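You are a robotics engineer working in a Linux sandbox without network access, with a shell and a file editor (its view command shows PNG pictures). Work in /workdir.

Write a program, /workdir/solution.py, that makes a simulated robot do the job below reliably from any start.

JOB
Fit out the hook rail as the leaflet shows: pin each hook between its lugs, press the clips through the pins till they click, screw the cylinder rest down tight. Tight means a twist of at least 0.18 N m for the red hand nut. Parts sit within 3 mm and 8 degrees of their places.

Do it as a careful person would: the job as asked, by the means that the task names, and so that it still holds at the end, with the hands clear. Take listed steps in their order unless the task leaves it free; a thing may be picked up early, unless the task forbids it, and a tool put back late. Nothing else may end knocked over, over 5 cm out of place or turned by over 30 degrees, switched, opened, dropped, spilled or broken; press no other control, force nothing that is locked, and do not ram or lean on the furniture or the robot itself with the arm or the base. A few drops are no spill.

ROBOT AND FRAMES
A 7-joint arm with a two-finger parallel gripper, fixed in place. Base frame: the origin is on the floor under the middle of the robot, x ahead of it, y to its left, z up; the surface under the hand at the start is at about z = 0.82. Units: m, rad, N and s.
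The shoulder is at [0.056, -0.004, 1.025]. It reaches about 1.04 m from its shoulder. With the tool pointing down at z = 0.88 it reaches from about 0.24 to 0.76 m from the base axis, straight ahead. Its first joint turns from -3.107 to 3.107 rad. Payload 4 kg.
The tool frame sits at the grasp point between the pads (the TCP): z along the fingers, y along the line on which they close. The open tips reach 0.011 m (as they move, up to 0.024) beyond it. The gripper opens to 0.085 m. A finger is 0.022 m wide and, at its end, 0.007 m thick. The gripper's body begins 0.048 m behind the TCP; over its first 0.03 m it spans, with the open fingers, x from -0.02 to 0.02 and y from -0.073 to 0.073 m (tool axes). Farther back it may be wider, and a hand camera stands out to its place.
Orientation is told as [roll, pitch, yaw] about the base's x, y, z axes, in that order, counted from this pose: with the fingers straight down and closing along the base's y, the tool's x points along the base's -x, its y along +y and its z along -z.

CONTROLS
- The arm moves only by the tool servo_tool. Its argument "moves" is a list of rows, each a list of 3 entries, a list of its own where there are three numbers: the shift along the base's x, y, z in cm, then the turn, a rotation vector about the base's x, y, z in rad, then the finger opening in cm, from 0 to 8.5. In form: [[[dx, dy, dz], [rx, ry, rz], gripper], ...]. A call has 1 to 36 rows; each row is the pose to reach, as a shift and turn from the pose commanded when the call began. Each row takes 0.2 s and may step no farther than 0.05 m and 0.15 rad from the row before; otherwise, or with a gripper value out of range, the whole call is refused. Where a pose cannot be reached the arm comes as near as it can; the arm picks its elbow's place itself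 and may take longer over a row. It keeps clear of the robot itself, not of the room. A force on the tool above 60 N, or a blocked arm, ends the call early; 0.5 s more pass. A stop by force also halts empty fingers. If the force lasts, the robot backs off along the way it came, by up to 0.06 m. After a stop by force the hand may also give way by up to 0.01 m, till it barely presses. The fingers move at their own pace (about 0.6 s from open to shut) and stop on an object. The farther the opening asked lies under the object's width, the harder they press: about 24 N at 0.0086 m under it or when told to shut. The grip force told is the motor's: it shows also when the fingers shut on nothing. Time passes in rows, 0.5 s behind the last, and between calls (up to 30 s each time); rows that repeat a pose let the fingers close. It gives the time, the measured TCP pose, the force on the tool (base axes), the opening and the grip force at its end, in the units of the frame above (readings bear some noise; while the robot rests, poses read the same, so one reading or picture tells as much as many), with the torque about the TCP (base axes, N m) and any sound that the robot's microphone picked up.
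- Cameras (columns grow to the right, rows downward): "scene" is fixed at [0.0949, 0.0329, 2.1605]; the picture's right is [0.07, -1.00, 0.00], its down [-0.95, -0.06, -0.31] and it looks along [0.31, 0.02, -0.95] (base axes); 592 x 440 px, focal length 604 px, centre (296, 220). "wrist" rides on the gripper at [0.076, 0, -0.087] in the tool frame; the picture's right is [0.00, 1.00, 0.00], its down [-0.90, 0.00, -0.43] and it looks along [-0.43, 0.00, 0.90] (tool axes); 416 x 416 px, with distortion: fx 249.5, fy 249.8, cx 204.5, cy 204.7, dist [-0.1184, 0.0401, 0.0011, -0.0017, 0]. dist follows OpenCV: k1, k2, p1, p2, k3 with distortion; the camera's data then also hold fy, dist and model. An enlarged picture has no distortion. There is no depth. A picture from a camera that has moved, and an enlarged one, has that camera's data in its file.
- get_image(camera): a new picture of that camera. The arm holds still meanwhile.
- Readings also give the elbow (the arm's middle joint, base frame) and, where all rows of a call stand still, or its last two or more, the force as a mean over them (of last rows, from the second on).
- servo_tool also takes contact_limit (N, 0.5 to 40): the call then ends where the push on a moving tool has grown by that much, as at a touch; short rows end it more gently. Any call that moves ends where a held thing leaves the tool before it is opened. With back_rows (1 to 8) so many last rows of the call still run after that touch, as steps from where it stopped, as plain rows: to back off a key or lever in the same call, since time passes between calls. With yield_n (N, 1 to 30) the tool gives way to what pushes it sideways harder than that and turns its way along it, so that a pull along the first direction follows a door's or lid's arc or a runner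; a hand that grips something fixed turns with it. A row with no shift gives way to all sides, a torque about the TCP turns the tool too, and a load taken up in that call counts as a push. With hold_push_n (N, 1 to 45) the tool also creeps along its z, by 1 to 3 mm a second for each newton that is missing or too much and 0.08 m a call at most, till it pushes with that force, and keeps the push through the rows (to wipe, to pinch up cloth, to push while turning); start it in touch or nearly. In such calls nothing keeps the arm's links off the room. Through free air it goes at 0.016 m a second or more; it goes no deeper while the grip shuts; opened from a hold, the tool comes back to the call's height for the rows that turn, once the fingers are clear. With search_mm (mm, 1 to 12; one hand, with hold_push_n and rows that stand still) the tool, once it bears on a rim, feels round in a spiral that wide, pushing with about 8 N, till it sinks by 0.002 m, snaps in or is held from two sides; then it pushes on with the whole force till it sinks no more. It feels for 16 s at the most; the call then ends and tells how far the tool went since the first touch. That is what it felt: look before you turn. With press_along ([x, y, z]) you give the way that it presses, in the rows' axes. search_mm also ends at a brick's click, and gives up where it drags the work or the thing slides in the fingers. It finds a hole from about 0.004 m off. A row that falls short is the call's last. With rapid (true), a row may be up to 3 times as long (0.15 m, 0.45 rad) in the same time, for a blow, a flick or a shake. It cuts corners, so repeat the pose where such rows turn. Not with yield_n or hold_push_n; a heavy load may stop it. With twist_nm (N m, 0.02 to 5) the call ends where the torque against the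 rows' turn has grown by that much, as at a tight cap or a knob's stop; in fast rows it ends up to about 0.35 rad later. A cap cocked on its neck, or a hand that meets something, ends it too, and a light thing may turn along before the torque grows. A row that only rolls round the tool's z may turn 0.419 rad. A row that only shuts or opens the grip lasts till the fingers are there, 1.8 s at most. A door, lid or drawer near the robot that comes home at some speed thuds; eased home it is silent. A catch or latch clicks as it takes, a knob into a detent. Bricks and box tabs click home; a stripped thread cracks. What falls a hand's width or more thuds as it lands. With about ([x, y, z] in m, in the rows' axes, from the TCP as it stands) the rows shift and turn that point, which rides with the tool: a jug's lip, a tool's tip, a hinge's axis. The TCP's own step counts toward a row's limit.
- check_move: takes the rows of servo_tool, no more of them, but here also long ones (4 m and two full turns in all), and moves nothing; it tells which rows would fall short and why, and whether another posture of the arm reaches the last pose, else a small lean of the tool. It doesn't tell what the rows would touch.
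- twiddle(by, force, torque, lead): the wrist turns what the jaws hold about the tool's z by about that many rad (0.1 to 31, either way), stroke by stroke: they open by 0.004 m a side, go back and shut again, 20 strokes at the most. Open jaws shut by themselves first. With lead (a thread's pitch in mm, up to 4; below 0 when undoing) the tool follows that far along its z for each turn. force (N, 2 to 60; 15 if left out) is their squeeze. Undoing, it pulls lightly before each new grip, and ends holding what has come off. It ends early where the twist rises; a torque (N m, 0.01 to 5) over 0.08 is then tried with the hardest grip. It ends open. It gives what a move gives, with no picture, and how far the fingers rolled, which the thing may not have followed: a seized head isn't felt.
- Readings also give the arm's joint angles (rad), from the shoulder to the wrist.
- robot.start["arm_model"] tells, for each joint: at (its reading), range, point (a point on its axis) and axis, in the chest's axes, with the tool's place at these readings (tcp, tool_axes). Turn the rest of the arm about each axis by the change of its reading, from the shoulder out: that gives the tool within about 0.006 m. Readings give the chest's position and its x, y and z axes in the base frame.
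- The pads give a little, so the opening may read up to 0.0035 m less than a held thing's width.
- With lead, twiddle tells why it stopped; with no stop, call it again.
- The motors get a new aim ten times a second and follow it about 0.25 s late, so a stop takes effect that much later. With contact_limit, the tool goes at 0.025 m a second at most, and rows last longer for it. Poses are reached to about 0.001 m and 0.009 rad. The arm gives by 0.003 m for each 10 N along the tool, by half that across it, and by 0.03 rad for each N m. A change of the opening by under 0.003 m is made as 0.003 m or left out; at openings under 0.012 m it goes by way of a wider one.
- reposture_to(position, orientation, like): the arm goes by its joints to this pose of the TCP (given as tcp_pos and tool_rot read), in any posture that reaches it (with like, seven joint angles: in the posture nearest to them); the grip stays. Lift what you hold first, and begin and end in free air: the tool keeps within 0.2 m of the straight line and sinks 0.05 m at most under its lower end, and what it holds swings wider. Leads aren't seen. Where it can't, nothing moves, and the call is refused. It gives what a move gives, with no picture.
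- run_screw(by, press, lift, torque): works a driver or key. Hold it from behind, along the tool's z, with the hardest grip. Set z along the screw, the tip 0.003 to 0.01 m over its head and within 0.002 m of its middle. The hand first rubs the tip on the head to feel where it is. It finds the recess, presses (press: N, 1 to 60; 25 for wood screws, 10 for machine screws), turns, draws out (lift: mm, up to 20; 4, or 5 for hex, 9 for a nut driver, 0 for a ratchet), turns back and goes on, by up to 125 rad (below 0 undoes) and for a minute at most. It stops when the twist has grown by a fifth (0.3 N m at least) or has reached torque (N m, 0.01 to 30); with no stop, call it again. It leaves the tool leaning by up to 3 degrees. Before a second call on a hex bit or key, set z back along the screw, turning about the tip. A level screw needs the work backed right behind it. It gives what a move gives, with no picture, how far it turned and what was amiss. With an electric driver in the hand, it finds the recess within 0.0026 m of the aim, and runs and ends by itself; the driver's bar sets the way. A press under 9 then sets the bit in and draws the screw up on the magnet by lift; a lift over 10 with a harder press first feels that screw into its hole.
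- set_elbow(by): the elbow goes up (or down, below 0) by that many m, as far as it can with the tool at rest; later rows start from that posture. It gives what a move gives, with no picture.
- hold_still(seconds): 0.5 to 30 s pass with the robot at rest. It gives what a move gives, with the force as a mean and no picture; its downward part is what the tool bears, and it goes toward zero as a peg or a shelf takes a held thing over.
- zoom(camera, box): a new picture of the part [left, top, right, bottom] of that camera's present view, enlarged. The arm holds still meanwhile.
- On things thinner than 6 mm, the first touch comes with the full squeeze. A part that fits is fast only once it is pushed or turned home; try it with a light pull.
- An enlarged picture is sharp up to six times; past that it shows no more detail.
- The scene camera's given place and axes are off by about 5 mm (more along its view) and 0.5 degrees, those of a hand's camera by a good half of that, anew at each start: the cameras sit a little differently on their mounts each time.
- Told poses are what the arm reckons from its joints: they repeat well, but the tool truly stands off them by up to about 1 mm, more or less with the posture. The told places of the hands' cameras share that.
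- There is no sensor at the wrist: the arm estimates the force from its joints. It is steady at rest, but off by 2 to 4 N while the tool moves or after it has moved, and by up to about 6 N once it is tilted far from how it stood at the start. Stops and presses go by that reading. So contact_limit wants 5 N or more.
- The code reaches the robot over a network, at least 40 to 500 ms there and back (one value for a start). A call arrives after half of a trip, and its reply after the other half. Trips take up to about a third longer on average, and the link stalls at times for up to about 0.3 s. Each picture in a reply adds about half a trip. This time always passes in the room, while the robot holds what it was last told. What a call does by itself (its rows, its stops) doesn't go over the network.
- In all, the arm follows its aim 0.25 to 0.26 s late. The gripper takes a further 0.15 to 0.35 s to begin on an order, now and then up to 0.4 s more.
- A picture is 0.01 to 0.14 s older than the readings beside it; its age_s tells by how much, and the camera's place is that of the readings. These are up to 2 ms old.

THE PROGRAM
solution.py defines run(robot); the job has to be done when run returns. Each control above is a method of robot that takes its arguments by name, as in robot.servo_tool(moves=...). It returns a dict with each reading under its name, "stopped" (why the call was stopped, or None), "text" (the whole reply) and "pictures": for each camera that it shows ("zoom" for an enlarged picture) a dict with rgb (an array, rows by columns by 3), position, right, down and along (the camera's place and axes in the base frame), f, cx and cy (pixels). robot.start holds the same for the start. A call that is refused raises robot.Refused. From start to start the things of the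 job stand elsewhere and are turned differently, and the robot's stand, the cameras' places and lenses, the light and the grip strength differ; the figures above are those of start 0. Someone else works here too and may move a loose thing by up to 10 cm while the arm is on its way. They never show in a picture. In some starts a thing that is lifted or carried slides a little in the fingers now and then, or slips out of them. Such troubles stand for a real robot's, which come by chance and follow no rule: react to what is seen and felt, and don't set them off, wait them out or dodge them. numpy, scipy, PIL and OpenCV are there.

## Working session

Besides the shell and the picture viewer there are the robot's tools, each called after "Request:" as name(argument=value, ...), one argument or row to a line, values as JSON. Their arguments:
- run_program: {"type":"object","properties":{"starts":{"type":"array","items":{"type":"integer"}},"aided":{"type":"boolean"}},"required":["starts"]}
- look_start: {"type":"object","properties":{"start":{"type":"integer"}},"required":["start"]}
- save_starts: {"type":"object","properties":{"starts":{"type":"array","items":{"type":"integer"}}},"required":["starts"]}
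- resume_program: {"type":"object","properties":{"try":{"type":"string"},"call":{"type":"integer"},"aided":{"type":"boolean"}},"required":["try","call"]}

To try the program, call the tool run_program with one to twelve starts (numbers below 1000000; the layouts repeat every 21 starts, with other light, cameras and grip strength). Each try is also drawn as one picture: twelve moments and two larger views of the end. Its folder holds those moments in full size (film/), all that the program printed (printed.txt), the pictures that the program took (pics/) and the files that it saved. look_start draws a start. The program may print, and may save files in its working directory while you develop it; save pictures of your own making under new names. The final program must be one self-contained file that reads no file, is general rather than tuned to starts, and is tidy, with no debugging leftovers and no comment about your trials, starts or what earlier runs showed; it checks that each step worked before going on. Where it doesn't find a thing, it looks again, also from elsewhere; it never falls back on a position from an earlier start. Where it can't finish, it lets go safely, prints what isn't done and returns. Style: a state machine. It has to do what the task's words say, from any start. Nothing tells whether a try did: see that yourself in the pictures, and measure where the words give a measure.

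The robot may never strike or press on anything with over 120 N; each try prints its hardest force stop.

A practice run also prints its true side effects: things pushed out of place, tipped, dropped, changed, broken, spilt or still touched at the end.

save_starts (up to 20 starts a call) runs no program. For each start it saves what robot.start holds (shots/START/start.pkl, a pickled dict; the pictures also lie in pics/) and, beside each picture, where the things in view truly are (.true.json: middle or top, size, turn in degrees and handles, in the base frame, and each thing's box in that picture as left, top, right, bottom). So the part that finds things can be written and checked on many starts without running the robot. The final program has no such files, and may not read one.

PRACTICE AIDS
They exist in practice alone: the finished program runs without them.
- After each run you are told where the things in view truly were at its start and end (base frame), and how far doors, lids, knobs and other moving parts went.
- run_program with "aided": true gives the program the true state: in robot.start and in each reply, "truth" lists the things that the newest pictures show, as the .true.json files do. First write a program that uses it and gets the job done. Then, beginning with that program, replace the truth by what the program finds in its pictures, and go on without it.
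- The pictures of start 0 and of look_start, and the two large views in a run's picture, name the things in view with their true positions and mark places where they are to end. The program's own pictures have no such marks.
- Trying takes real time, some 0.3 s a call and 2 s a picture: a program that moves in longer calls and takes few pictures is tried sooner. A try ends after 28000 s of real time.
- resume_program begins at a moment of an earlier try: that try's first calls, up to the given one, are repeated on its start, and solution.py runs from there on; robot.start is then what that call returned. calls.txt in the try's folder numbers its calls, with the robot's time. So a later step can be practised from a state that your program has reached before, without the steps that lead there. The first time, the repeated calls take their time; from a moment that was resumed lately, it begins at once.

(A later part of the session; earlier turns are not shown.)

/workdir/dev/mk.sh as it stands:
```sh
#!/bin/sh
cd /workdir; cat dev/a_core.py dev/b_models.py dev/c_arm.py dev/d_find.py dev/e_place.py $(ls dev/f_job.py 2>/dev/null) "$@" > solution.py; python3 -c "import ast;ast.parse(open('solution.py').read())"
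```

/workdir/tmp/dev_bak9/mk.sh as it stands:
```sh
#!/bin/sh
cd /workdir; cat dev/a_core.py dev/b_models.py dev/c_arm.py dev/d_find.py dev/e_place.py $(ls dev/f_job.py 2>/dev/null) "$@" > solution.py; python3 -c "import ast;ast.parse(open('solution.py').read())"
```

```bash
cd /workdir; dev/mk.sh; awk 'length>125' solution.py; wc solution.py; python3 -m pyflakes solution.py 2>&1 | head; cat dev/a_core.py
```

```text
  2262  15487 118582 solution.py
python3.13: No module named pyflakes
"""Fits out the hook rail: a hook, its pin and its clip on the left, the same on the right, the cylinder rest, the nut.

Things are found by fitting edge models of the kit to pictures from the wrist camera. The state machine (class Job)
takes each part through the same round, and looks at the part again after every time that it has let go of it:

    survey -> choose -> find -> judge -> pick -> carry -> set_down -> (press | tighten) -> check -> judge -> choose ...

A part that cannot go straight to its seat is put down another way round (or dragged into the open) and taken anew.
A part that was left short of its seat is pushed on (push_on), and a clip that did not click is pressed from above
(bear_down). Any trouble leads to recover, and from there back into the round; finish lets go and takes the hand clear.
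"""

from functools import lru_cache
from itertools import islice, product

import cv2
import numpy as np
from scipy.optimize import least_squares
from scipy.spatial import cKDTree
from scipy.spatial.transform import Rotation

MM = 1e-3
DEG = np.pi / 180
X, Y, Z = np.eye(3)


# ---------------------------------------------------------------- poses (4 x 4 matrices)

def shift(x=0.0, y=0.0, z=0.0):
    T = np.eye(4)
    T[:3, 3] = x, y, z
    return T


def turn(vector):
    T = np.eye(4)
    T[:3, :3] = Rotation.from_rotvec(vector).as_matrix()
    return T


def mm(x=0.0, y=0.0, z=0.0):
    return shift(x * MM, y * MM, z * MM)


def placed(x, y, z, yaw):
    return shift(x, y, z) @ turn(Z * yaw)


def inv(T):
    return np.linalg.inv(T)


def apply(T, points):
    return np.asarray(points) @ T[:3, :3].T + T[:3, 3]


def rotvec(T):
    return Rotation.from_matrix(T[:3, :3]).as_rotvec()


def nudge(d):
    """The pose of a small shift d[:3] and turn d[3:]."""
    return shift(*d[:3]) @ turn(d[3:])


def offset(A, B):
    """Shift and turn that lead from pose A to pose B, in the axes of A."""
    D = inv(A) @ B
    return np.r_[D[:3, 3], rotvec(D)]


def heading(T):
    return np.arctan2(T[1, 0], T[0, 0])


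def unit(v):
    return v / (np.linalg.norm(v, axis=-1, keepdims=True) + 1e-12)


def spread(x, y, z, roll, pitch, yaw):
    """Standard deviations of a pose, given in mm and degrees."""
    return np.array([x * MM, y * MM, z * MM, roll * DEG, pitch * DEG, yaw * DEG])


# ---------------------------------------------------------------- solids (built in mm, as lists of faces)

def face(loop, normal=None):
    loop = np.asarray(loop, float)
    if normal is None:
        normal = unit(np.cross(loop - loop[0], np.roll(loop, -1, 0) - loop[0]).sum(0))
    return loop, np.asarray(normal, float)


def arc(cx, cy, r, start=0.0, stop=360.0, n=24):
    t = np.linspace(start, stop, n, endpoint=abs(stop - start) < 360) * DEG
    return [(cx + r * np.cos(a), cy + r * np.sin(a)) for a in t]


def skin(rings, caps=True):
    """Faces between successive closed rings of points; each ring runs counter-clockwise about the way onward."""
    rings = np.asarray(rings, float)
    n = rings.shape[1]
    faces = [face([a[i], a[(i + 1) % n], b[(i + 1) % n], b[i]])
             for a, b in zip(rings, rings[1:]) for i in range(n)]
    return faces + ([face(rings[0][::-1]), face(rings[-1])] if caps else [])


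def lift(outline, axis, level):
    """Points of an outline in the plane across an axis (0: y, z; 1: z, x; 2: x, y)."""
    points = np.c_[np.full(len(outline), float(level)), np.asarray(outline, float)]
    return np.roll(points, axis, axis=1)


def prism(outline, axis, low, high, holes=()):
    faces = []
    for k, loop in enumerate([outline, *holes]):
        loop = np.asarray(loop, float)
        if (cv2.contourArea(loop.astype(np.float32), True) > 0) == (k > 0):
            loop = loop[::-1]
        a, b = lift(loop, axis, low), lift(loop, axis, high)
        faces += skin([a, b], False) + [face(a[::-1], -np.eye(3)[axis]), face(b, np.eye(3)[axis])]
    return faces


def rectangle(x0, x1, y0, y1):
    return [(x0, y0), (x1, y0), (x1, y1), (x0, y1)]


def box(x0, x1, y0, y1, z0, z1):
    return prism(rectangle(x0, x1, y0, y1), 2, z0, z1)


def lathe(profile, axis, centre=(0, 0), n=24):
    return skin([lift(arc(*centre, r, n=n), axis, level) for level, r in profile])


def wire(path, radius, n=10):
    """A round wire along a path in the y, z plane."""
    points = lift(path, 0, 0)
    along = unit(np.diff(points, axis=0))
    along = unit(np.vstack([along[:1], along[:-1] + along[1:], along[-1:]]))
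    ring = np.array(arc(0, 0, radius, n=n))
    return skin([p + ring[:, :1] * X + ring[:, 1:] * np.cross(t, X) for p, t in zip(points, along)])


def moved(faces, x=0.0, y=0.0, z=0.0, mirror=False):
    sign = np.array([-1.0 if mirror else 1.0, 1, 1])
    return [((loop + (x, y, z))[::int(sign[0])] * sign, normal * sign) for loop, normal in faces]


class Model:
    """The edges of a solid, to be matched with pictures, and its triangles, which hide edges."""

    def __init__(self, faces):
        edges, triangles = {}, []
        for loop, normal in faces:
            for a, b in zip(loop, np.roll(loop, -1, 0)):
                ka, kb = tuple(np.round(a, 3)), tuple(np.round(b, 3))
                if ka != kb:
                    edges.setdefault((min(ka, kb), max(ka, kb)), [a, b]).append(normal)
            triangles += [(loop[0], a, b, normal) for a, b in zip(loop[1:], loop[2:])]
        edges = np.array([e[:4] for e in edges.values() if len(e) >= 4]).reshape(-1, 4, 3)
        self.a, self.b, self.n1, self.n2 = edges[:, 0] * MM, edges[:, 1] * MM, edges[:, 2], edges[:, 3]
        self.sharp = (self.n1 * self.n2).sum(1) < np.cos(38 * DEG)
        triangles = np.array(triangles)
        self.corners, self.normals = triangles[:, :3] * MM, triangles[:, 3]
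        self.points = np.unique(self.corners.reshape(-1, 3), axis=0)
        self.centre = (self.points.min(0) + self.points.max(0)) / 2
        self.radius = np.linalg.norm(self.points - self.centre, axis=1).max()

    def edge_points(self, eye, step):
        """Points along the edges that face the eye, their directions, and which of them are on the outline."""
        f1, f2 = ((eye - self.a) * self.n1).sum(1) > 0, ((eye - self.a) * self.n2).sum(1) > 0
        keep = np.flatnonzero((f1 != f2) | (self.sharp & f1))
        way = self.b[keep] - self.a[keep]
        ends = np.cumsum(np.linalg.norm(way, axis=1))
        s = np.arange(step / 2, ends[-1], step)
        i = np.searchsorted(ends, s)
        along = unit(way[i])
        return self.b[keep][i] - along * (ends[i] - s)[:, None], along, (f1 != f2)[keep][i]

    def hides(self, eye, points):
        """Which of the points the solid hides from the eye. Fans of triangles count with their sign."""
        c = self.corners[((eye - self.corners[:, 0]) * self.normals).sum(1) > 0] - eye
        rays = (points - eye).astype(np.float32)
        sides = [np.cross(c[:, k], c[:, (k + 1) % 3]) for k in range(3)]
        volume = (sides[0] * c[:, 2]).sum(1)
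        sign = np.sign(volume)
        u, v, w = (rays @ (s * sign[:, None]).T.astype(np.float32) for s in sides)
        nearer = 1 - 0.25 * MM / np.linalg.norm(rays, axis=1, keepdims=True)
        hit = (u > 0) & (v > 0) & (w > 0) & (np.abs(volume) < (u + v + w) * nearer)
        return hit @ -sign > 0.5


# ---------------------------------------------------------------- pictures

PIXEL_ORIGIN = 0.5


class View:
    """A picture without distortion and the pose of its camera (axes: right, down, along)."""

    def __init__(self, picture, mount=np.eye(4)):
        self.f, self.centre = picture["f"], np.array([picture["cx"], picture["cy"]]) - PIXEL_ORIGIN
        self.rgb = np.ascontiguousarray(picture["rgb"])
        told = shift(*picture["position"])
        axes = np.array([picture["right"], picture["down"], picture["along"]]).T
        told[:3, :3] = Rotation.from_matrix(axes).as_matrix()
        self.told, self.pose = told, told @ mount
        self.size = np.array(self.rgb.shape[1::-1])
        self.tone = np.log(cv2.GaussianBlur(self.rgb.astype(np.float32), (0, 0), 0.9) + 25)
        self.occluders, self.explained = [], None

    @property
    def eye(self):
        return self.pose[:3, 3]

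    def project(self, points):
        q = (np.asarray(points) - self.eye) @ self.pose[:3, :3]
        return q[..., :2] / np.maximum(q[..., 2:], 1e-3) * self.f + self.centre

    def ray(self, pixels):
        q = (np.asarray(pixels, float) - self.centre) / self.f
        return unit(np.concatenate([q, np.ones_like(q[..., :1])], -1) @ self.pose[:3, :3].T)

    def on_level(self, pixels, z):
        d = self.ray(pixels)
        return self.eye + d * (z - self.eye[2]) / d[..., 2:]

    def inside(self, pixels, margin=3):
        return ((pixels > margin) & (pixels < self.size - 1 - margin)).all(-1)

    def pixel(self, point):
        """The width of a pixel at a point."""
        return max((point - self.eye) @ self.pose[:3, 2], 0.02) / self.f


def sample(image, pixels):
    grid = pixels.reshape(len(pixels), -1, 2).astype(np.float32)
    values = cv2.remap(image, grid, None, cv2.INTER_LINEAR, borderMode=cv2.BORDER_REPLICATE)
    return values.reshape(pixels.shape[:-1] + image.shape[2:])


def contrast(slope):
    """The size of steps in log colour; a step in hue counts twice."""
    grey = slope.mean(-1, keepdims=True)
    return np.sqrt(grey[..., 0] ** 2 + 4 * ((slope - grey) ** 2).mean(-1))


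def strength_of(step):
    return step ** 2 / (step ** 2 + 0.045 ** 2)


class Outline:
    """The visible edge points of a model in a view, and how they move across their edges with its pose."""

    def __init__(self, view, model, T, others=(), gap=4.0):
        self.view = view
        eye = apply(inv(T), view.eye)
        nearest = apply(T, model.centre)
        self.scale = view.pixel(nearest)
        local, along, rim = model.edge_points(eye, gap * self.scale)
        points = apply(T, local)
        pixels = view.project(points)
        tangent = view.project(points + along @ T[:3, :3].T * 0.1 * MM) - pixels
        keep = np.flatnonzero(view.inside(pixels) & (np.linalg.norm(tangent, axis=1) * self.scale > 0.025 * MM))
        for solid, S in [(model, T), *others, *view.occluders]:
            if len(keep):
                keep = keep[~solid.hides(apply(inv(S), view.eye), apply(inv(S), points[keep]))]
        self.local, self.points, self.pixels, self.rim = local[keep], points[keep], pixels[keep], rim[keep]
        self.tangent = unit(tangent[keep])
        self.normal = self.tangent[:, ::-1] * (1, -1)
        q = (self.points - view.eye) @ view.pose[:3, :3]
        inward = np.c_[self.normal, -(self.normal * q[:, :2]).sum(1) / q[:, 2]] * view.f / q[:, 2:]
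        self.gradient = inward @ view.pose[:3, :3].T
        own = self.gradient @ T[:3, :3]
        self.jacobian = np.c_[own, np.cross(self.local, own)]

    def __len__(self):
        return len(self.points)

    def response(self, reach):
        """How much of an edge the picture has at each whole pixel across each point, from -reach to reach."""
        across = np.arange(-reach - 1, reach + 2)[None, :, None] * self.normal[:, None]
        line = sum(sample(self.view.tone, self.pixels[:, None] + across + k * self.tangent[:, None])
                   for k in (-3, -1.5, 0, 1.5, 3)) / 5
        return contrast(line[:, 2:] - line[:, :-2])

    def peaks(self, reach):
        """Strength (0 to 1) and exact place of the edges found across each point."""
        r = self.response(reach + 1)
        left, mid, right = r[:, :-2], r[:, 1:-1], r[:, 2:]
        top = (mid > left) & (mid >= right)
        place = np.arange(-reach, reach + 1) + np.where(top, (right - left) / (4 * mid - 2 * left - 2 * right + 1e-9), 0)
        if self.view.explained is not None:
            found = self.pixels[:, None] + place[..., None] * self.normal[:, None]
            top = top * (1 - 0.75 * sample(self.view.explained, found))
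        return top * strength_of(mid), place


def covariance(sigma, frame=np.eye(4)):
    """The covariance of a pose whose errors are independent about a frame that rides with it."""
    A = np.kron(np.eye(2), frame[:3, :3])
    A[:3, 3:] = np.cross(frame[:3, 3], frame[:3, :3].T).T
    return (A * sigma ** 2) @ A.T


class Fit:
    """The pose near a guess at which a model's edges best match the pictures.

    quality is the share of its visible edges that the pictures bear out, and count their number.
    """

    def __init__(self, views, model, guess, prior, others=(), starts=100, rounds=3):
        prior = covariance(prior) if prior.ndim == 1 else prior
        self.pose, self.covariance, self.quality, self.count = guess, prior, 0.0, 0
        self.information = np.linalg.inv(prior)
        random = np.random.default_rng(0)
        for k in range(rounds):
            outlines = [Outline(v, model, self.pose, others) for v in views]
            outlines = [o for o in outlines if len(o) > 3]
            if not outlines:
                self.quality, self.count = 0.0, 0
                return
            root = np.linalg.cholesky(prior) / 3.5 ** k
            steps = random.normal(size=(max(starts >> 2 * k, 1), 6)) @ root.T
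            steps[0] = 0
            self.pose = self.pose @ nudge(self.descend(outlines, root, steps, offset(self.pose, guess)))

    def descend(self, outlines, root, steps, mean):
        """Runs many trial steps downhill on the edges found, and returns the best."""
        J = np.vstack([o.jacobian for o in outlines])
        width = np.linalg.norm(J @ root, axis=1)
        reach = int(min(2.5 * np.percentile(width, 90), 110)) + 5
        strength, place = (np.vstack(a) for a in zip(*(o.peaks(reach) for o in outlines)))
        best = np.argsort(-strength, axis=1)[:, :3 + reach // 8]
        strength, place = (np.take_along_axis(a, best, 1).astype(np.float32) for a in (strength, place))
        pairs = (J[:, :, None] * J[:, None]).reshape(-1, 36)
        for share in (0.45, 0.35, 0.25, 0.17, 0.1, 0.05, 0.02, 0, 0):
            blur = np.maximum(width * share, 1.1).astype(np.float32)
            miss = place - (steps @ J.T).astype(np.float32)[..., None]
            weight = strength * np.exp(-0.5 * (miss / blur[:, None]) ** 2)
            match = weight.max(2)
            miss = (weight ** 2 * miss).sum(2) / ((weight ** 2).sum(2) + 1e-12)
            weight = match / (4 * blur ** 2)
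            H = (weight @ pairs).reshape(-1, 6, 6) + self.information
            pull = (weight * miss) @ J + (mean - steps) @ self.information
            steps = steps + np.linalg.solve(H, pull[..., None])[..., 0]
        k = np.argmax(match.sum(1) / 4 - 0.5 * ((steps - mean) @ self.information * (steps - mean)).sum(1))
        self.quality, self.count, self.covariance = float(match[k].mean()), len(J), np.linalg.inv(H[k])
        return steps[k]
```

```bash
cd /workdir; cat dev/e_place.py
```

```text
# ---------------------------------------------------------------- the workplace

FLAT = spread(4, 4, 1, 0.2, 0.2, 3)
SEEN = 0.42
OVERVIEW = 0.17
YELLOW = 0.45    # the least log ratio of green to blue on the wire of a clip


def angle_between(a, b):
    return np.arccos(np.clip(unit(a) @ unit(b), -1, 1))


class Workplace(Arm):
    """The arm together with what it knows of the table: where things are, and how to get about among them."""

    def __init__(self, robot):
        super().__init__(robot)
        flip = turn(Z * np.pi)
        self.rail, self.leaflet = Thing("hook rail", RAIL, STEEL), Thing("leaflet", LEAFLET, PAPER)
        self.blocks = [Thing("hook block", HOOK_BLOCK, WOOD), Thing("pin block", PIN_BLOCK, WOOD)]
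        pockets = [mm(x, 0, 20.6) @ way for x in POCKETS for way in (np.eye(4), flip)]
        cradles = [mm(x, 0, 22.8) @ turn(Z * way * DEG) @ mm(-20.4) for x in CRADLES for way in (90, -90)]
        slots = [mm(55, y, 7.9) @ way @ mm(y=-3) for y in SLOTS for way in (np.eye(4), flip)]
        sides = [turn(Y * pitch * DEG) for pitch in (90, -90)]
        self.hooks = [Thing(name, shape, None, [lying(shape, pitch) for pitch in (0, 90, -90)], [[np.eye(4)], sides],
                            self.blocks[0], pockets)
                      for name, shape in (("cylinder hook", CYLINDER_HOOK), ("hose hook", HOSE_HOOK))]
        flat, on_head = lying(PIN, 2.5), lying(PIN, -90)
        self.pins = [Thing(f"{side} pin", PIN, None, [flat, on_head], [[flat], [on_head]], self.blocks[1], cradles)
                     for side in ("left", "right")]
        self.clips = [Thing(f"{side} clip", CLIP, GOLD, [lying(CLIP, 90), lying(CLIP, -90)], [[], sides[1:], [], sides[:1]],
                            self.blocks[1], slots)
                      for side in ("left", "right")]
        self.rest = Thing("cylinder rest", REST, STEEL, rests=[[np.eye(4)], [turn(X * 90 * DEG)]])
        self.nut = Thing("hand nut", NUT, RED, [lying(NUT, roll=roll) for roll in (0, 90, 63, 180)],
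                         [[np.eye(4)], [turn(X * 90 * DEG) @ turn(Z * a * DEG) for a in range(0, 360, 60)]])
        self.loose = [*self.blocks, self.rest, self.nut, *self.hooks, *self.clips, *self.pins]
        self.held, self.hold, self.album = None, None, []

    def around(self, *but):
        """The things whose places are known, apart from the one held and the given ones."""
        return [t for t in [self.rail, self.leaflet, *self.loose] if t.pose is not None and t not in (self.held, *but)]

    def solids(self, point, *but):
        """What may hide a point from the camera."""
        near = [t for t in self.around(self.leaflet, *but) if np.linalg.norm(t.centre - point) < t.shape.model.radius + 0.1]
        carried = [(self.held.shape.model, self.pose @ self.hold)] if self.held not in (None, *but) else []
        return [(t.shape.model, t.pose) for t in near] + carried

    # ------------------------------------------------------------ getting about

    def room(self, obstacles, T, floor=None):
        """How far the hand, and what it holds, keep from everything at a tool pose."""
        room = obstacles.clearance(hand_shape(round(self.opening)), T, floor)
        return min(room, obstacles.clearance(self.held.shape, T @ self.hold, floor)) if self.held else room

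    def route(self, goal):
        """Legs to a pose: straight, or else up, across and down; None if there is no way.

        Long legs pass above the height of all loose things, since someone may have moved them. A leg is a pose
        and whether the wrist may turn the long way round to it.
        """
        start, obstacles = self.pose, Obstacles(self.around())
        leave, arrive = (min(self.room(obstacles, T) - 1 * MM, 6 * MM) for T in (start, goal))
        most = max(1, self.kinematics.strain(start) + 0.1, self.kinematics.strain(goal) + 0.1)
        tops = [apply(t.pose, t.shape.model.points)[:, 2].max() if t.pose is not None else TABLE + t.shape.model.radius * 2
                for t in self.loose if not t.fitted and t is not self.held and t not in self.blocks]
        floor = min(max([TABLE + 25 * MM, *tops]), TABLE + 0.1)

        def free(A, B, margin, floor=None, turning=False):
            poses = between(A, B, 12 * MM, 0.08, self.extra_turn(A, B, goal) if turning else 0.0)
            return (all(self.kinematics.strain(T) < most for T in poses[::3])
                    and all(self.room(obstacles, T, floor) > margin for T in poses))

        def gate(T, level, margin, wide):
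            """A pose in the open, at a level or above, from which the way to T is free."""
            ways = self.kinematics.bearing(T[:3, 3]) + np.array([180, 135, -135, 90, -90, 45, -45, 0]) * DEG
            for distance, way in [(0, 0), *product((0.02, 0.045, 0.08, 0.13), ways)]:
                P = shift(distance * np.cos(way), distance * np.sin(way), max(level - T[2, 3], 0)) @ T
                if (self.kinematics.strain(P) < most and self.room(obstacles, P, floor) > wide + 1 * MM
                        and free(P, T, margin)):
                    return P
            return None

        def upright(T, radius):
            return shift(*(unit(T[:3, 3] * (1, 1, 0)) * radius + Z * T[2, 3])) @ turn(Z * twist(T @ DOWN)) @ DOWN

        near = np.linalg.norm(offset(start, goal) / spread(60, 60, 60, 30, 30, 30)) < 1 and not self.extra_turn(start, goal)
        if free(start, goal, min(leave, arrive)) if near else free(start, goal, 12 * MM, floor, True):
            return [(goal, not near)]
        for wide, level in product((12 * MM, 5 * MM), min(start[2, 3], goal[2, 3]) + np.arange(0.02, 0.36, 0.025)):
            A = gate(start, level, leave, wide)
            B = None if A is None else gate(goal, level, arrive, wide)
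            if B is None:
                continue
            detours = [[(upright(A, r), False), (upright(B, r), True), (B, False)] for r in (0.54, 0.62, 0.47)]
            for across in [[(B, True)], *detours]:
                if all(free(P, Q, wide, floor, turning) for (P, _), (Q, turning) in zip([(A, False)] + across, across)):
                    return [(A, False), *across, (goal, False)]
        return None

    def take(self, legs):
        if legs is None:
            raise Trouble("there is no free way for the hand")
        for k, (T, turning) in enumerate(legs, 1):
            if abs(self.reading["joint angles"][2]) > 0.9:
                self.call("set_elbow", by=0.4)
            if np.linalg.norm(offset(self.pose, T) / spread(1.5, 1.5, 1.5, 1, 1, 1)) > 1 or (turning and len(legs) > 1):
                self.move(T, 0.03 if k == len(legs) > 1 else 0.045, legs[-1][0] if turning else None)

    def travel(self, goal, legs=None):
        """Goes to a pose; where the arm falls short, it tries once more from the plain posture."""
        try:
            self.take(legs or self.route(goal))
        except OutOfReach:
            self.unwind()
            self.take(self.route(goal))

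    def stand_at(self, poses):
        """Goes with open fingers to the first of the poses that is free and within reach; tells if there was one."""
        obstacles = Obstacles(self.around())
        fine = (T for T in poses if self.kinematics.strain(T) < 1 and abs(self.kinematics.joints(T)[6]) < 2.9
                and obstacles.clearance(hand_shape(85), T) > 12 * MM)
        for T in islice(fine, 6):
            legs = self.route(T)
            if legs is None:
                continue
            try:
                self.travel(T, legs)
            except OutOfReach:
                continue
            if self.order < 85:
                self.grip(85)
            return True
        return False

    def look_down_on(self, point, slant=0.0):
        """A picture of the table round a point, from high above."""
        point = np.r_[point[:2], TABLE]
        if self.stand_at(looking_at(point, self.kinematics.bearing(point) + side * DEG, slant + lean * DEG, distance)
                         for lean in (0, -12, 12, -24, 24) for side in (0, 60, -60) for distance in (0.42, 0.36, 0.31)):
            return self.view(point, OVERVIEW)
        return None

    def look_at(self, points, side, lean, half, thing, distance=0.21, unlike=()):
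        """A close picture of points of a thing, from about the given side and lean and unlike other views; or None."""
        centre = (points.min(0) + points.max(0)) / 2
        solids = self.solids(centre, thing)

        def sight(side, lean):
            return np.array([np.cos(side) * np.sin(lean), np.sin(side) * np.sin(lean), np.cos(lean)])

        options = []
        for s in side + np.arange(12) * 30 * DEG:
            for slope in np.array([0, 25, 45]) * DEG:
                eye = centre + sight(s, slope) * distance
                hidden = np.zeros(len(points), bool)
                for model, T in solids:
                    hidden |= model.hides(apply(inv(T), eye), apply(inv(T), points))
                cost = 2 * hidden.mean() + angle_between(sight(s, slope), sight(side, lean)) + 0.1 * abs(wrap(s - side))
                cost += 2 * any(angle_between(eye - centre, v.eye - centre) < 35 * DEG for v in unlike)
                for farther in (0, 0.06):
                    T = looking_at(centre, s, slope, distance + farther)
                    options.append((cost + 4 * farther + 0.6 * self.kinematics.strain(T), T))
        options.sort(key=lambda option: option[0])
        return self.view(centre, half) if self.stand_at(T for _, T in options) else None

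    # ------------------------------------------------------------ the rail, and the camera on its mount

    def see_pads(self):
        """Finds roughly how the camera sits on its mount, from the pads of the open fingers."""
        self.grip(85)
        views = [self.view(apply(self.pose, np.array([2, side * 45.5, -6]) * MM), 24 * MM) for side in (-1, 1)]
        for view in views:
            view.occluders = []
        fit = Fit(views, OPEN_PADS, views[0].tool, covariance(spread(3, 3, 3, 0.4, 0.4, 0.4), CAMERA), starts=300)
        if fit.quality < SEEN:
            raise Trouble("the fingers were not made out in the picture")
        self.mount = inv(CAMERA) @ inv(fit.pose) @ views[0].pose
        return fit

    def see_rail(self, view):
        """Looks for the rail, with its front to the robot, and for the leaflet behind it."""
        for _, guess in search(view, RAIL.model, np.eye(4), STEEL, covered(view, []), 4):
            if guess[:2, 1] @ guess[:2, 3] > 0:
                fit = max((Fit([view], RAIL.model, guess @ mm(x), spread(12, 4, 1, 0.1, 0.1, 1.5), starts=60)
                           for x in range(-60, 61, 20)), key=lambda f: f.quality)
                if fit.quality > 0.55:
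                    self.rail.pose = fit.pose
                    break
        else:
            return False
        for _, guess in search(view, LEAFLET.model, np.eye(4), PAPER, covered(view, [(RAIL.model, self.rail.pose)])):
            if guess[:2, 1] @ self.rail.pose[:2, 1] > 0.8:
                fit = Fit([view], LEAFLET.model, guess, spread(20, 8, 1, 0.3, 0.1, 2.5))
                if fit.quality > 0.55:
                    self.leaflet.pose = fit.pose
                    return True
        return False

    def measure_rail(self, pads):
        """Looks at the rail from all round, and solves for its pose together with the camera's mount."""
        sightings = []
        for x, side, lean, distance, half in [(0, 90, 0, 0.36, 0.18), (-1, 180, 45, 0.2, 0.06), (-1, 60, 0, 0.2, 0.06),
                                              (1, 120, 25, 0.2, 0.06), (1, 0, 45, 0.2, 0.06), (0, -60, 45, 0.22, 0.07)]:
            spot = apply(self.rail.pose, np.array([[x * LUG_CENTRE, 0, PIN_LEVEL]]) * MM)
            view = self.look_at(spot, heading(self.rail.pose) + side * DEG, lean * DEG, half, self.rail, distance)
            frame = inv(self.rail.pose) @ shift(*spot[0])
            fit = view and Fit([view], RAIL.model, self.rail.pose, covariance(spread(2, 2, 2.5, 0.6, 0.6, 0.6), frame))
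            if fit and fit.quality > SEEN:
                sightings.append((view, fit))
        if len(sightings) < 4:
            raise Trouble("the rail was not made out from close by")
        slack = covariance(spread(0.2, 0.2, 0.2, 0.02, 0.02, 0.02))

        def misfit(d):
            mount, rail = self.mount @ nudge(d[:6]), self.rail.pose @ nudge(d[6:])
            pairs = [(fit, inv(view.pose) @ fit.pose, inv(view.told @ mount) @ rail) for view, fit in sightings]
            pairs.append((pads, inv(CAMERA @ self.mount), inv(CAMERA @ mount)))
            return np.concatenate([np.linalg.solve(np.linalg.cholesky(fit.covariance + slack), offset(seen, due))
                                   for fit, seen, due in pairs])

        d = least_squares(misfit, np.zeros(12), x_scale=MM, loss="soft_l1", f_scale=2).x
        self.mount, self.rail.pose = self.mount @ nudge(d[:6]), self.rail.pose @ nudge(d[6:])

    # ------------------------------------------------------------ the loose things

    def review(self, view, wanted=None):
        """Checks the loose things in a picture from above, and looks in it for those that are missing."""
        for thing in self.loose:
            if thing.fitted:
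                continue
            if thing.pose is not None and self.gone(view, thing):
                for other in self.loose:
                    if other.holder is thing and not other.fitted and self.at_home(other):
                        other.lose()
                thing.lose()
            if thing.pose is None:
                thing.pose = self.spot(view, thing, thing is wanted)

    def at_home(self, thing):
        return thing.pose is not None and thing.holder is not None and thing.holder.pose is not None and any(
            np.linalg.norm(offset(thing.holder.pose @ home, thing.pose)[:3]) < 6 * MM for home in thing.homes)

    def gone(self, view, thing):
        """Whether the picture shows the place of a thing, and the thing is not there."""
        points = apply(thing.pose, thing.shape.model.points)
        if self.at_home(thing) or view.inside(view.project(points), 8).mean() < 0.7:
            return False
        fit = Fit([view], thing.shape.model, thing.pose, FLAT / 3, self.solids(thing.centre, thing), 10, 1)
        return fit.count > 15 and fit.quality < (0.3 if thing.shape is PIN else SEEN)

    def spot(self, view, thing, thorough):
        """Where a picture from above seems to show a thing, if anywhere."""
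        model, holder, rod = thing.shape.model, thing.holder, thing.shape is PIN
        homes = [holder.pose @ home for home in thing.homes] if holder and holder.pose is not None else []
        rivals = [t.centre for t in self.around(thing) if t.shape is thing.shape or {t, thing} == set(self.hooks)]

        def new(T):
            centre = apply(T, model.centre)
            return (all(np.linalg.norm(centre - c) > (12 * MM if rod else 25 * MM) for c in rivals)
                    and all(np.linalg.norm(offset(miss, T) / spread(8, 8, 12, 60, 60, 60)) > 1 for miss in thing.misses)
                    and view.inside(view.project(centre), 10) and 0.25 < np.linalg.norm(centre[:2]) < 1)

        def settled(T):
            """A pose at the table's level, moved into a home or on to a block's base if the sight line meets one."""
            ray = unit(apply(T, model.centre) - view.eye)
            blocks = Obstacles([block for block in self.blocks if block.pose is not None])
            raised = shift(*(ray / ray[2] * min(blocks.first_hit(view.eye, ray)[2] - TABLE, BLOCK_BASE * MM))) @ T
            return next((H for H in homes if np.linalg.norm(offset(H, T) / spread(9, 9, 40, 30, 30, 15)) < 1), raised)

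        def best(guesses, sigma, least):
            fits = [(score, Fit([view], model, T, sigma, self.solids(T[:3, 3], thing), 30, 2))
                    for score, T in guesses if new(T)]
            fits = [(fit.quality + score / 2, fit.pose) for score, fit in fits if fit.quality > least]
            return max(fits, key=lambda pair: pair[0])[1] if fits else None

        pose = best([(0, T) for T in homes], FLAT / 3, 0.56 if rod else 0)
        if pose is None and (thorough or rod or not holder):
            hidden = covered(view, [(t.shape.model, t.pose) for t in self.around(*self.blocks, thing)])
            found = [g for lie in thing.lies for g in search(view, model, lie, thing.finish, hidden, 4)]
            found = [(score, settled(T)) for score, T in found if score > (0.55 if thorough else 0.72)]
            pose = best(found, FLAT, SEEN if thorough or not rod else 0.5)
        return pose

    def stations(self):
        """Points over which the camera covers the table round the rail."""
        spots = [(0, -70), (-290, -60), (290, -60), (0, -270), (-290, -270), (290, -270), (330, 170), (-330, 170),
                 (-540, -100), (540, -100)]
        return [apply(self.rail.pose, np.array([x, y, 0]) * MM) for x, y in spots]

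    def inspect(self, thing):
        """Measures a thing from two sides, starting from where it is thought to be; tells whether it was there."""
        model, views = thing.shape.model, []
        expected = [thing.pose @ turn(Z * a * DEG) for a in ((0, -20, 20) if thing is self.nut else (0,))]
        first, outward = heading(thing.pose) + np.pi, self.kinematics.bearing(thing.centre)
        second = min((first + k * np.pi / 2 for k in (-1, 1)), key=lambda side: abs(wrap(side - outward)))
        for side, lean, least in ((first, 45 * DEG, SEEN - 0.05), (second, 25 * DEG, SEEN)):
            points = apply(thing.pose, model.points[np.linspace(0, len(model.points) - 1, 30).astype(int)])
            views.append(self.look_at(points, side, lean, model.radius + 9 * MM, thing, unlike=views))
            if views[-1] is None or (thing in self.hooks and self.tell_hooks_apart(thing, views) is not thing):
                return False
            if not self.refit(thing, views, spread(3, 3, 4, 3, 4, 4), least, expected):
                return False
        return True

    def measure_blocks(self):
        for block in self.blocks:
            view = block.pose is not None and self.look_down_on(block.centre)
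            if view and not self.refit(block, [view], FLAT):
                self.review(view)
            if view:
                self.keep_picture(view)

    def tell_hooks_apart(self, thing, views):
        """Which hook is at the place of one, since they look alike from above; puts a mix-up right."""
        others, sigma = self.solids(thing.centre, *self.hooks), spread(3, 3, 4, 3, 4, 4)
        priors = {hook: covariance(sigma, shift(*hook.shape.model.centre)) for hook in self.hooks}
        fits = [(Fit(views, hook.shape.model, thing.pose @ turn(way), priors[hook], others), hook)
                for hook in self.hooks if hook is thing or not hook.fitted for way in (0 * Z, np.pi * Z)]
        fit, hook = max(fits, key=lambda pair: pair[0].quality)
        if fit.quality < 0.55:
            return None
        thing.pose = hook.pose
        hook.pose = fit.pose
        return hook

    def refit(self, thing, views, sigma, least=SEEN, guesses=()):
        """Fits a thing anew to the views; a pin may be rolled any way round, unless its flat is on the rail's key."""
        model, others = thing.shape.model, self.solids(thing.centre, thing)
        middle = shift(*(model.centre * (X if thing.shape is PIN else 1)))
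        fit = max((Fit(views, model, T, covariance(sigma, middle), others) for T in (thing.pose, *guesses)),
                  key=lambda f: f.quality)
        x, y, z = apply(inv(self.rail.pose), fit.pose[:3, 3]) / MM
        if thing.shape is PIN and sigma[3] > 2 * DEG and not (abs(x) < 122 and np.hypot(y, z - PIN_LEVEL) < 3):
            wide, narrow = covariance(spread(1.5, 1.5, 2, 10, 3, 2), middle), covariance(spread(1, 1, 1, 6, 2, 2), middle)
            rolls = [Fit(views, model, fit.pose @ turn(X * roll * DEG), wide, others, 40, 2) for roll in range(0, 360, 30)]
            fit = Fit(views, model, max(rolls, key=lambda f: f.quality).pose, narrow, others)
        seen = fit.quality > least and self.plausible(thing, fit.pose, views)
        if seen:
            thing.pose = fit.pose
        return seen

    def plausible(self, thing, T, views):
        """Whether edges that match a thing can be its own: it is not sunk in the rail, and a clip shows its yellow."""
        if Obstacles([self.rail]).bury(apply(T, thing.shape.model.points), 2.2 * MM).mean() > 0.35:
            return False
        if thing.shape is not CLIP:
            return True
        path = apply(T, lift(CLIP_PATH, 0, 0) * MM)
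        tones = np.vstack([sample(view.tone, view.project(path)) for view in views])
        return (tones[:, 1] - tones[:, 2] > YELLOW).mean() > 0.12

    def still_there(self, thing):
        """A last look before a grasp; tells whether the thing is where it was, and sets its pose right."""
        model = thing.shape.model
        view = self.view(thing.centre, model.radius + 9 * MM)
        if not self.refit(thing, [view], spread(0.5, 0.5, 0.4, 0.7, 0.7, 0.7)):
            return False
        level = inv(thing.pose) @ shift(*thing.centre)
        here, nearby = (Fit([view], model, thing.pose, covariance(sigma, level), self.solids(thing.centre, thing))
                        for sigma in (spread(0.3, 0.3, 0.3, 0.3, 0.3, 0.3), spread(6, 6, 0.3, 0.3, 0.3, 8)))
        return nearby.quality < here.quality + 0.1

    def discern(self, thing, point):
        """Looks at a point from three sides for a thing in any attitude; tells whether it is there."""
        thing.pose, model, views = None, thing.shape.model, []
        probe = point + np.array([Z, X, -X, Y, -Y]) * 10 * MM
        for side, lean in ((0, 0), (70, 45), (-70, 45)):
            side = self.kinematics.bearing(point) + np.pi + side * DEG
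            views.append(self.look_at(probe, side, lean * DEG, 1.5 * model.radius + 20 * MM, thing, 0.23, views))
            if views[-1] is None:
                return False
            explain(views[-1], self.solids(point))
        thing.pose = self.best_attitude(thing, views, point)
        return thing.pose is not None

    def best_attitude(self, thing, views, point):
        model, others = thing.shape.model, self.solids(point)
        step = model.radius / MM / 14
        wide, narrow = (covariance(spread(*[step * k] * 3, *[7 * k] * 3), shift(*model.centre)) for k in (1, 0.4))

        def merit(fit):
            return (fit.quality - 0.3) * fit.count

        guesses = attitudes(views, model, point)
        guesses += attitudes(views, model, apply(guesses[0], model.centre))
        fits = [Fit(views, model, T, wide, others, 30, 2) for T in guesses]
        fits = [Fit(views, model, fit.pose, narrow, others) for fit in sorted(fits, key=merit)[-8:]]
        fits = [fit for fit in fits if fit.quality > SEEN + 0.05 and lowest(thing.shape, fit.pose) > TABLE - 5 * MM
                and self.plausible(thing, fit.pose, views)]
        return max(fits, key=merit).pose if fits else None

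    def keep_picture(self, view):
        """Keeps a picture from above, with what was where, to tell later what has changed in it."""
        self.album = [page for page in self.album if np.linalg.norm(page[1].target - view.target) > 40 * MM]
        self.album.append((self.pose, view, {thing: thing.pose for thing in self.loose}))

    def changes(self, page, thing):
        """Takes a kept picture anew, and lists the points where something unknown of the thing's size has come."""
        pose, earlier, then = page
        if not self.stand_at([pose]):
            return []
        view = self.view(earlier.target, OVERVIEW)
        self.review(view)
        shifted = [t for t in self.loose if then[t] is None or t.pose is None
                   or np.linalg.norm(offset(then[t], t.pose) / spread(5, 5, 5, 9, 9, 9)) > 1]
        known = [(t.shape.model, T) for t in shifted for T in (then[t], t.pose) if T is not None and t is not thing]
        hidden = cv2.dilate(covered(view, known).astype(np.uint8), np.ones((7, 7), np.uint8)) > 0
        obstacles = Obstacles(self.around(thing))
        return [obstacles.first_hit(view.eye, view.ray(pixel)) - view.ray(pixel) * 10 * MM
                for _, pixel in new_edges(view, earlier, hidden, thing.shape.model.radius)]

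    def confirm(self, thing, doubt=False):
        """Whether a thing is where it is thought to be, lying that way or (the only test in doubt) any way."""
        centre = thing.centre
        if not doubt and self.inspect(thing):
            return True
        if thing.pose is not None and np.linalg.norm(thing.centre - centre) > 25 * MM and self.inspect(thing):
            return True
        return self.discern(thing, centre) and self.inspect(thing)

    def locate(self, thing, doubt):
        """Finds a thing for certain: where it was, else where something has changed, else anywhere on the table."""
        if thing.pose is not None:
            view = self.look_down_on(thing.centre)
            if view:
                self.review(view)
            if view and self.at_home(thing) and not thing.taken:
                self.keep_picture(view)
            if thing.pose is not None and self.confirm(thing, doubt):
                return
        thing.lose()
        near, tried = self.rail.centre if thing.last_seen is None else thing.last_seen, []
        pages = [] if thing.last_seen is None else self.album
        for page in sorted(pages, key=lambda page: np.linalg.norm(page[1].target - near)):
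            for point in sorted(self.changes(page, thing), key=lambda point: np.linalg.norm(point - near)):
                if all(np.linalg.norm(point - p) > 20 * MM for p in tried):
                    tried.append(point)
                    if self.discern(thing, point) and self.inspect(thing):
                        return
        thing.misses = []
        for spot in sorted(self.stations(), key=lambda spot: np.linalg.norm(spot - near)):
            for _ in range(2):
                thing.lose()
                view = self.look_down_on(spot)
                if view:
                    self.review(view, thing)
                if thing.pose is None:
                    break
                thing.misses.append(thing.pose)
                if self.confirm(thing, doubt):
                    return
        thing.lose()
        thing.last_seen = near
        raise Trouble(f"the {thing.name} was not found")
```

```bash
cd /workdir; cp solution.py tmp/final_v2.py; grep -c "dev only" solution.py; md5sum solution.py
```

```text
0
8f4c33d683b2f3d3e0432152757a7c5c  solution.py
```

Request:
run_program(
  starts=[53,54,55,56,57,62],
)

```text
start 53: the program ran to its end; ended at 1723 s after 713 calls; force stops 0; side effects: none; picture: runs/066_start53/film.png
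truly, at the start (base frame, m): cylinder hook middle [0.251, 0.645, 0.873], turned -48.0 degrees; clevis pin middle [0.486, 0.257, 0.836], turned 56.0 degrees; hose hook middle [0.208, 0.695, 0.865], turned -48.0 degrees; clevis pin middle [0.553, 0.218, 0.845], turned 48.0 degrees; cylinder rest middle [0.328, 0.396, 0.828], turned -17.0 degrees; hitch clip middle [0.585, 0.171, 0.852], turned -42.0 degrees; hitch clip middle [0.622, 0.212, 0.852], turned -42.0 degrees; red hand nut middle [0.172, 0.347, 0.83], turned -92.0 degrees; pin block middle [0.556, 0.221, 0.832], turned -42.0 degrees; leaflet middle [0.561, 0.525, 0.953], turned -43.0 degrees
truly, at the end (base frame, m): cylinder hook middle [0.302, 0.498, 0.931], turned -46.0 degrees; clevis pin middle [0.454, 0.36, 0.901], turned 133.0 degrees; hose hook middle [0.451, 0.352, 0.923], turned -45.0 degrees; clevis pin middle [0.31, 0.503, 0.901], turned -43.0 degrees; cylinder rest middle [0.371, 0.419, 0.894], turned -45.0 degrees; hitch clip middle [0.328, 0.5, 0.91], turned -45.0 degrees; hitch clip middle [0.437, 0.364, 0.911], turned 134.0 degrees; red hand nut middle [0.382, 0.431, 0.9], turned 6.0 degrees; leaflet middle [0.561, 0.525, 0.953], turned -43.0 degrees; pin block middle [0.556, 0.221, 0.832], turned -42.0 degrees; hook block middle [0.236, 0.675, 0.829], turned -48.0 degrees
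Trouble: the arm stopped (stopped in row 5: the held thing left the tool).
Trouble: the arm stopped (stopped in row 9: the held thing left the tool).
Trouble: the arm stopped (stopped in row 4: the held thing left the tool).
The hook rail is fitted out.

start 54: the program ran to its end; ended at 1402 s after 527 calls; force stops 0; side effects: none; picture: runs/066_start54/film.png
truly, at the start (base frame, m): cylinder hook middle [0.068, 0.589, 0.873], turned -28.0 degrees; clevis pin middle [0.491, 0.32, 0.845], turned 14.0 degrees; hose hook middle [0.01, 0.622, 0.865], turned -28.0 degrees; clevis pin middle [0.473, 0.251, 0.836], turned 135.0 degrees; cylinder rest middle [0.249, 0.403, 0.828], turned -165.0 degrees; hitch clip middle [0.504, 0.21, 0.852], turned -76.0 degrees; hitch clip middle [0.559, 0.224, 0.852], turned -76.0 degrees; red hand nut middle [0.367, 0.337, 0.83], turned 157.0 degrees; hook block middle [0.043, 0.613, 0.829], turned -28.0 degrees
truly, at the end (base frame, m): cylinder hook middle [0.266, 0.605, 0.931], turned -46.0 degrees; clevis pin middle [0.275, 0.609, 0.901], turned -43.0 degrees; hose hook middle [0.415, 0.458, 0.923], turned -45.0 degrees; clevis pin middle [0.418, 0.465, 0.901], turned 135.0 degrees; cylinder rest middle [0.335, 0.526, 0.894], turned -46.0 degrees; hitch clip middle [0.292, 0.606, 0.911], turned -45.0 degrees; hitch clip middle [0.401, 0.469, 0.911], turned 135.0 degrees; red hand nut middle [0.347, 0.537, 0.9], turned -112.0 degrees; leaflet middle [0.472, 0.681, 0.953], turned -36.0 degrees; pin block middle [0.508, 0.268, 0.832], turned -76.0 degrees; hook block middle [0.043, 0.613, 0.829], turned -28.0 degrees
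The hook rail is fitted out.

start 55: the program ran to its end; ended at 1105 s after 434 calls; force stops 0; side effects: none; picture: runs/066_start55/film.png
truly, at the start (base frame, m): cylinder hook middle [0.174, 0.478, 0.873], turned -19.0 degrees; clevis pin middle [0.597, 0.156, 0.845], turned 31.0 degrees; hose hook middle [0.112, 0.501, 0.865], turned -19.0 degrees; clevis pin middle [0.625, 0.108, 0.845], turned 31.0 degrees; cylinder rest middle [0.343, 0.346, 0.828], turned 88.0 degrees; hitch clip middle [0.641, 0.054, 0.852], turned -59.0 degrees; hitch clip middle [0.689, 0.083, 0.852], turned -59.0 degrees; red hand nut middle [0.659, 0.251, 0.83], turned 97.0 degrees; pin block middle [0.628, 0.111, 0.832], turned -59.0 degrees
truly, at the end (base frame, m): cylinder hook middle [0.337, 0.463, 0.931], turned -46.0 degrees; clevis pin middle [0.489, 0.324, 0.901], turned 133.0 degrees; hose hook middle [0.486, 0.317, 0.923], turned -45.0 degrees; clevis pin middle [0.346, 0.467, 0.901], turned -44.0 degrees; cylinder rest middle [0.405, 0.384, 0.894], turned -45.0 degrees; hitch clip middle [0.363, 0.464, 0.91], turned -44.0 degrees; hitch clip middle [0.472, 0.329, 0.911], turned 130.0 degrees; red hand nut middle [0.417, 0.396, 0.9], turned -117.0 degrees; leaflet middle [0.658, 0.506, 0.953], turned -45.0 degrees; hook block middle [0.146, 0.498, 0.829], turned -19.0 degrees
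Trouble: the hand nut is no longer where it was.
Trouble: the arm stopped (stopped in row 8: the held thing left the tool).
The hook rail is fitted out.

start 56: the program ran to its end; ended at 1999 s after 874 calls; force stops 0; side effects: none; picture: runs/066_start56/film.png
truly, at the start (base frame, m): cylinder hook middle [0.086, 0.491, 0.873], turned -64.0 degrees; clevis pin middle [0.406, 0.309, 0.826], turned 135.0 degrees; hose hook middle [0.059, 0.551, 0.865], turned -64.0 degrees; clevis pin middle [0.628, 0.271, 0.845], turned 73.0 degrees; cylinder rest middle [0.249, 0.472, 0.828], turned 11.0 degrees; hitch clip middle [0.676, 0.242, 0.852], turned -17.0 degrees; hitch clip middle [0.692, 0.295, 0.852], turned -17.0 degrees; red hand nut middle [0.294, 0.372, 0.83], turned 2.0 degrees; hook block middle [0.08, 0.525, 0.829], turned -64.0 degrees
truly, at the end (base frame, m): cylinder hook middle [0.267, 0.534, 0.931], turned -45.0 degrees; clevis pin middle [0.418, 0.395, 0.901], turned 134.0 degrees; hose hook middle [0.415, 0.388, 0.923], turned -45.0 degrees; clevis pin middle [0.275, 0.539, 0.901], turned -43.0 degrees; cylinder rest middle [0.335, 0.455, 0.894], turned -45.0 degrees; hitch clip middle [0.292, 0.536, 0.91], turned -46.0 degrees; hitch clip middle [0.401, 0.398, 0.91], turned 135.0 degrees; red hand nut middle [0.347, 0.467, 0.9], turned 99.0 degrees; leaflet middle [0.517, 0.638, 0.953], turned -48.0 degrees; hook block middle [0.08, 0.525, 0.829], turned -64.0 degrees
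Trouble: the arm stopped (stopped in row 9: the held thing left the tool).
Trouble: the arm stopped (stopped in row 9: the held thing left the tool).
Trouble: the arm stopped (stopped in row 10: the held thing left the tool).
Trouble: the arm stopped (stopped in row 4: the held thing left the tool).
The hook rail is fitted out.

start 57: the program ran to its end; ended at 1348 s after 577 calls; force stops 0; side effects: none; picture: runs/066_start57/film.png
truly, at the start (base frame, m): cylinder hook middle [0.658, 0.041, 0.873], turned -135.0 degrees; clevis pin middle [0.4, -0.484, 0.845], turned -34.0 degrees; hose hook middle [0.706, 0.087, 0.865], turned -135.0 degrees; clevis pin middle [0.369, -0.529, 0.845], turned -34.0 degrees; cylinder rest middle [0.568, -0.094, 0.828], turned -124.0 degrees; red hand nut middle [0.419, -0.156, 0.83], turned -77.0 degrees
truly, at the end (base frame, m): cylinder hook middle [0.641, -0.159, 0.931], turned -135.0 degrees; clevis pin middle [0.645, -0.169, 0.901], turned -136.0 degrees; hose hook middle [0.493, -0.309, 0.923], turned -133.0 degrees; clevis pin middle [0.501, -0.312, 0.901], turned 43.0 degrees; cylinder rest middle [0.562, -0.228, 0.894], turned -135.0 degrees; hitch clip middle [0.641, -0.185, 0.911], turned -135.0 degrees; hitch clip middle [0.505, -0.295, 0.911], turned 41.0 degrees; red hand nut middle [0.573, -0.24, 0.9], turned -84.0 degrees; leaflet middle [0.765, -0.316, 0.953], turned -121.0 degrees; hook block middle [0.688, 0.058, 0.829], turned -135.0 degrees
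Trouble: the right clip was not made out in the fingers.
Trouble: the right clip was not made out in the fingers.
Trouble: the right clip was not made out in the fingers.
Trouble: the right clip was not made out in the fingers.
Trouble: the right clip was not made out in the fingers.
The hook rail is fitted out.

start 62: the program ran to its end; ended at 982 s after 347 calls; force stops 0; side effects: none; picture: runs/066_start62/film.png
truly, at the start (base frame, m): cylinder hook middle [0.179, 0.541, 0.873], turned -43.0 degrees; clevis pin middle [0.541, 0.202, 0.845], turned 20.0 degrees; hose hook middle [0.131, 0.586, 0.865], turned -43.0 degrees; clevis pin middle [0.56, 0.15, 0.845], turned 20.0 degrees; cylinder rest middle [0.275, 0.347, 0.828], turned 151.0 degrees; hitch clip middle [0.566, 0.094, 0.852], turned -70.0 degrees; hitch clip middle [0.618, 0.114, 0.852], turned -70.0 degrees; red hand nut middle [0.633, 0.299, 0.83], turned -169.0 degrees; hook block middle [0.161, 0.57, 0.829], turned -43.0 degrees
truly, at the end (base frame, m): cylinder hook middle [0.336, 0.464, 0.931], turned -45.0 degrees; clevis pin middle [0.346, 0.468, 0.901], turned -44.0 degrees; hose hook middle [0.486, 0.317, 0.923], turned -45.0 degrees; clevis pin middle [0.489, 0.324, 0.901], turned 134.0 degrees; cylinder rest middle [0.406, 0.384, 0.894], turned -45.0 degrees; hitch clip middle [0.472, 0.328, 0.91], turned 134.0 degrees; hitch clip middle [0.363, 0.465, 0.91], turned -45.0 degrees; red hand nut middle [0.417, 0.396, 0.9], turned 152.0 degrees; leaflet middle [0.493, 0.577, 0.953], turned -63.0 degrees; pin block middle [0.563, 0.152, 0.832], turned -70.0 degrees; hook block middle [0.161, 0.57, 0.829], turned -43.0 degrees
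The hook rail is fitted out.
```

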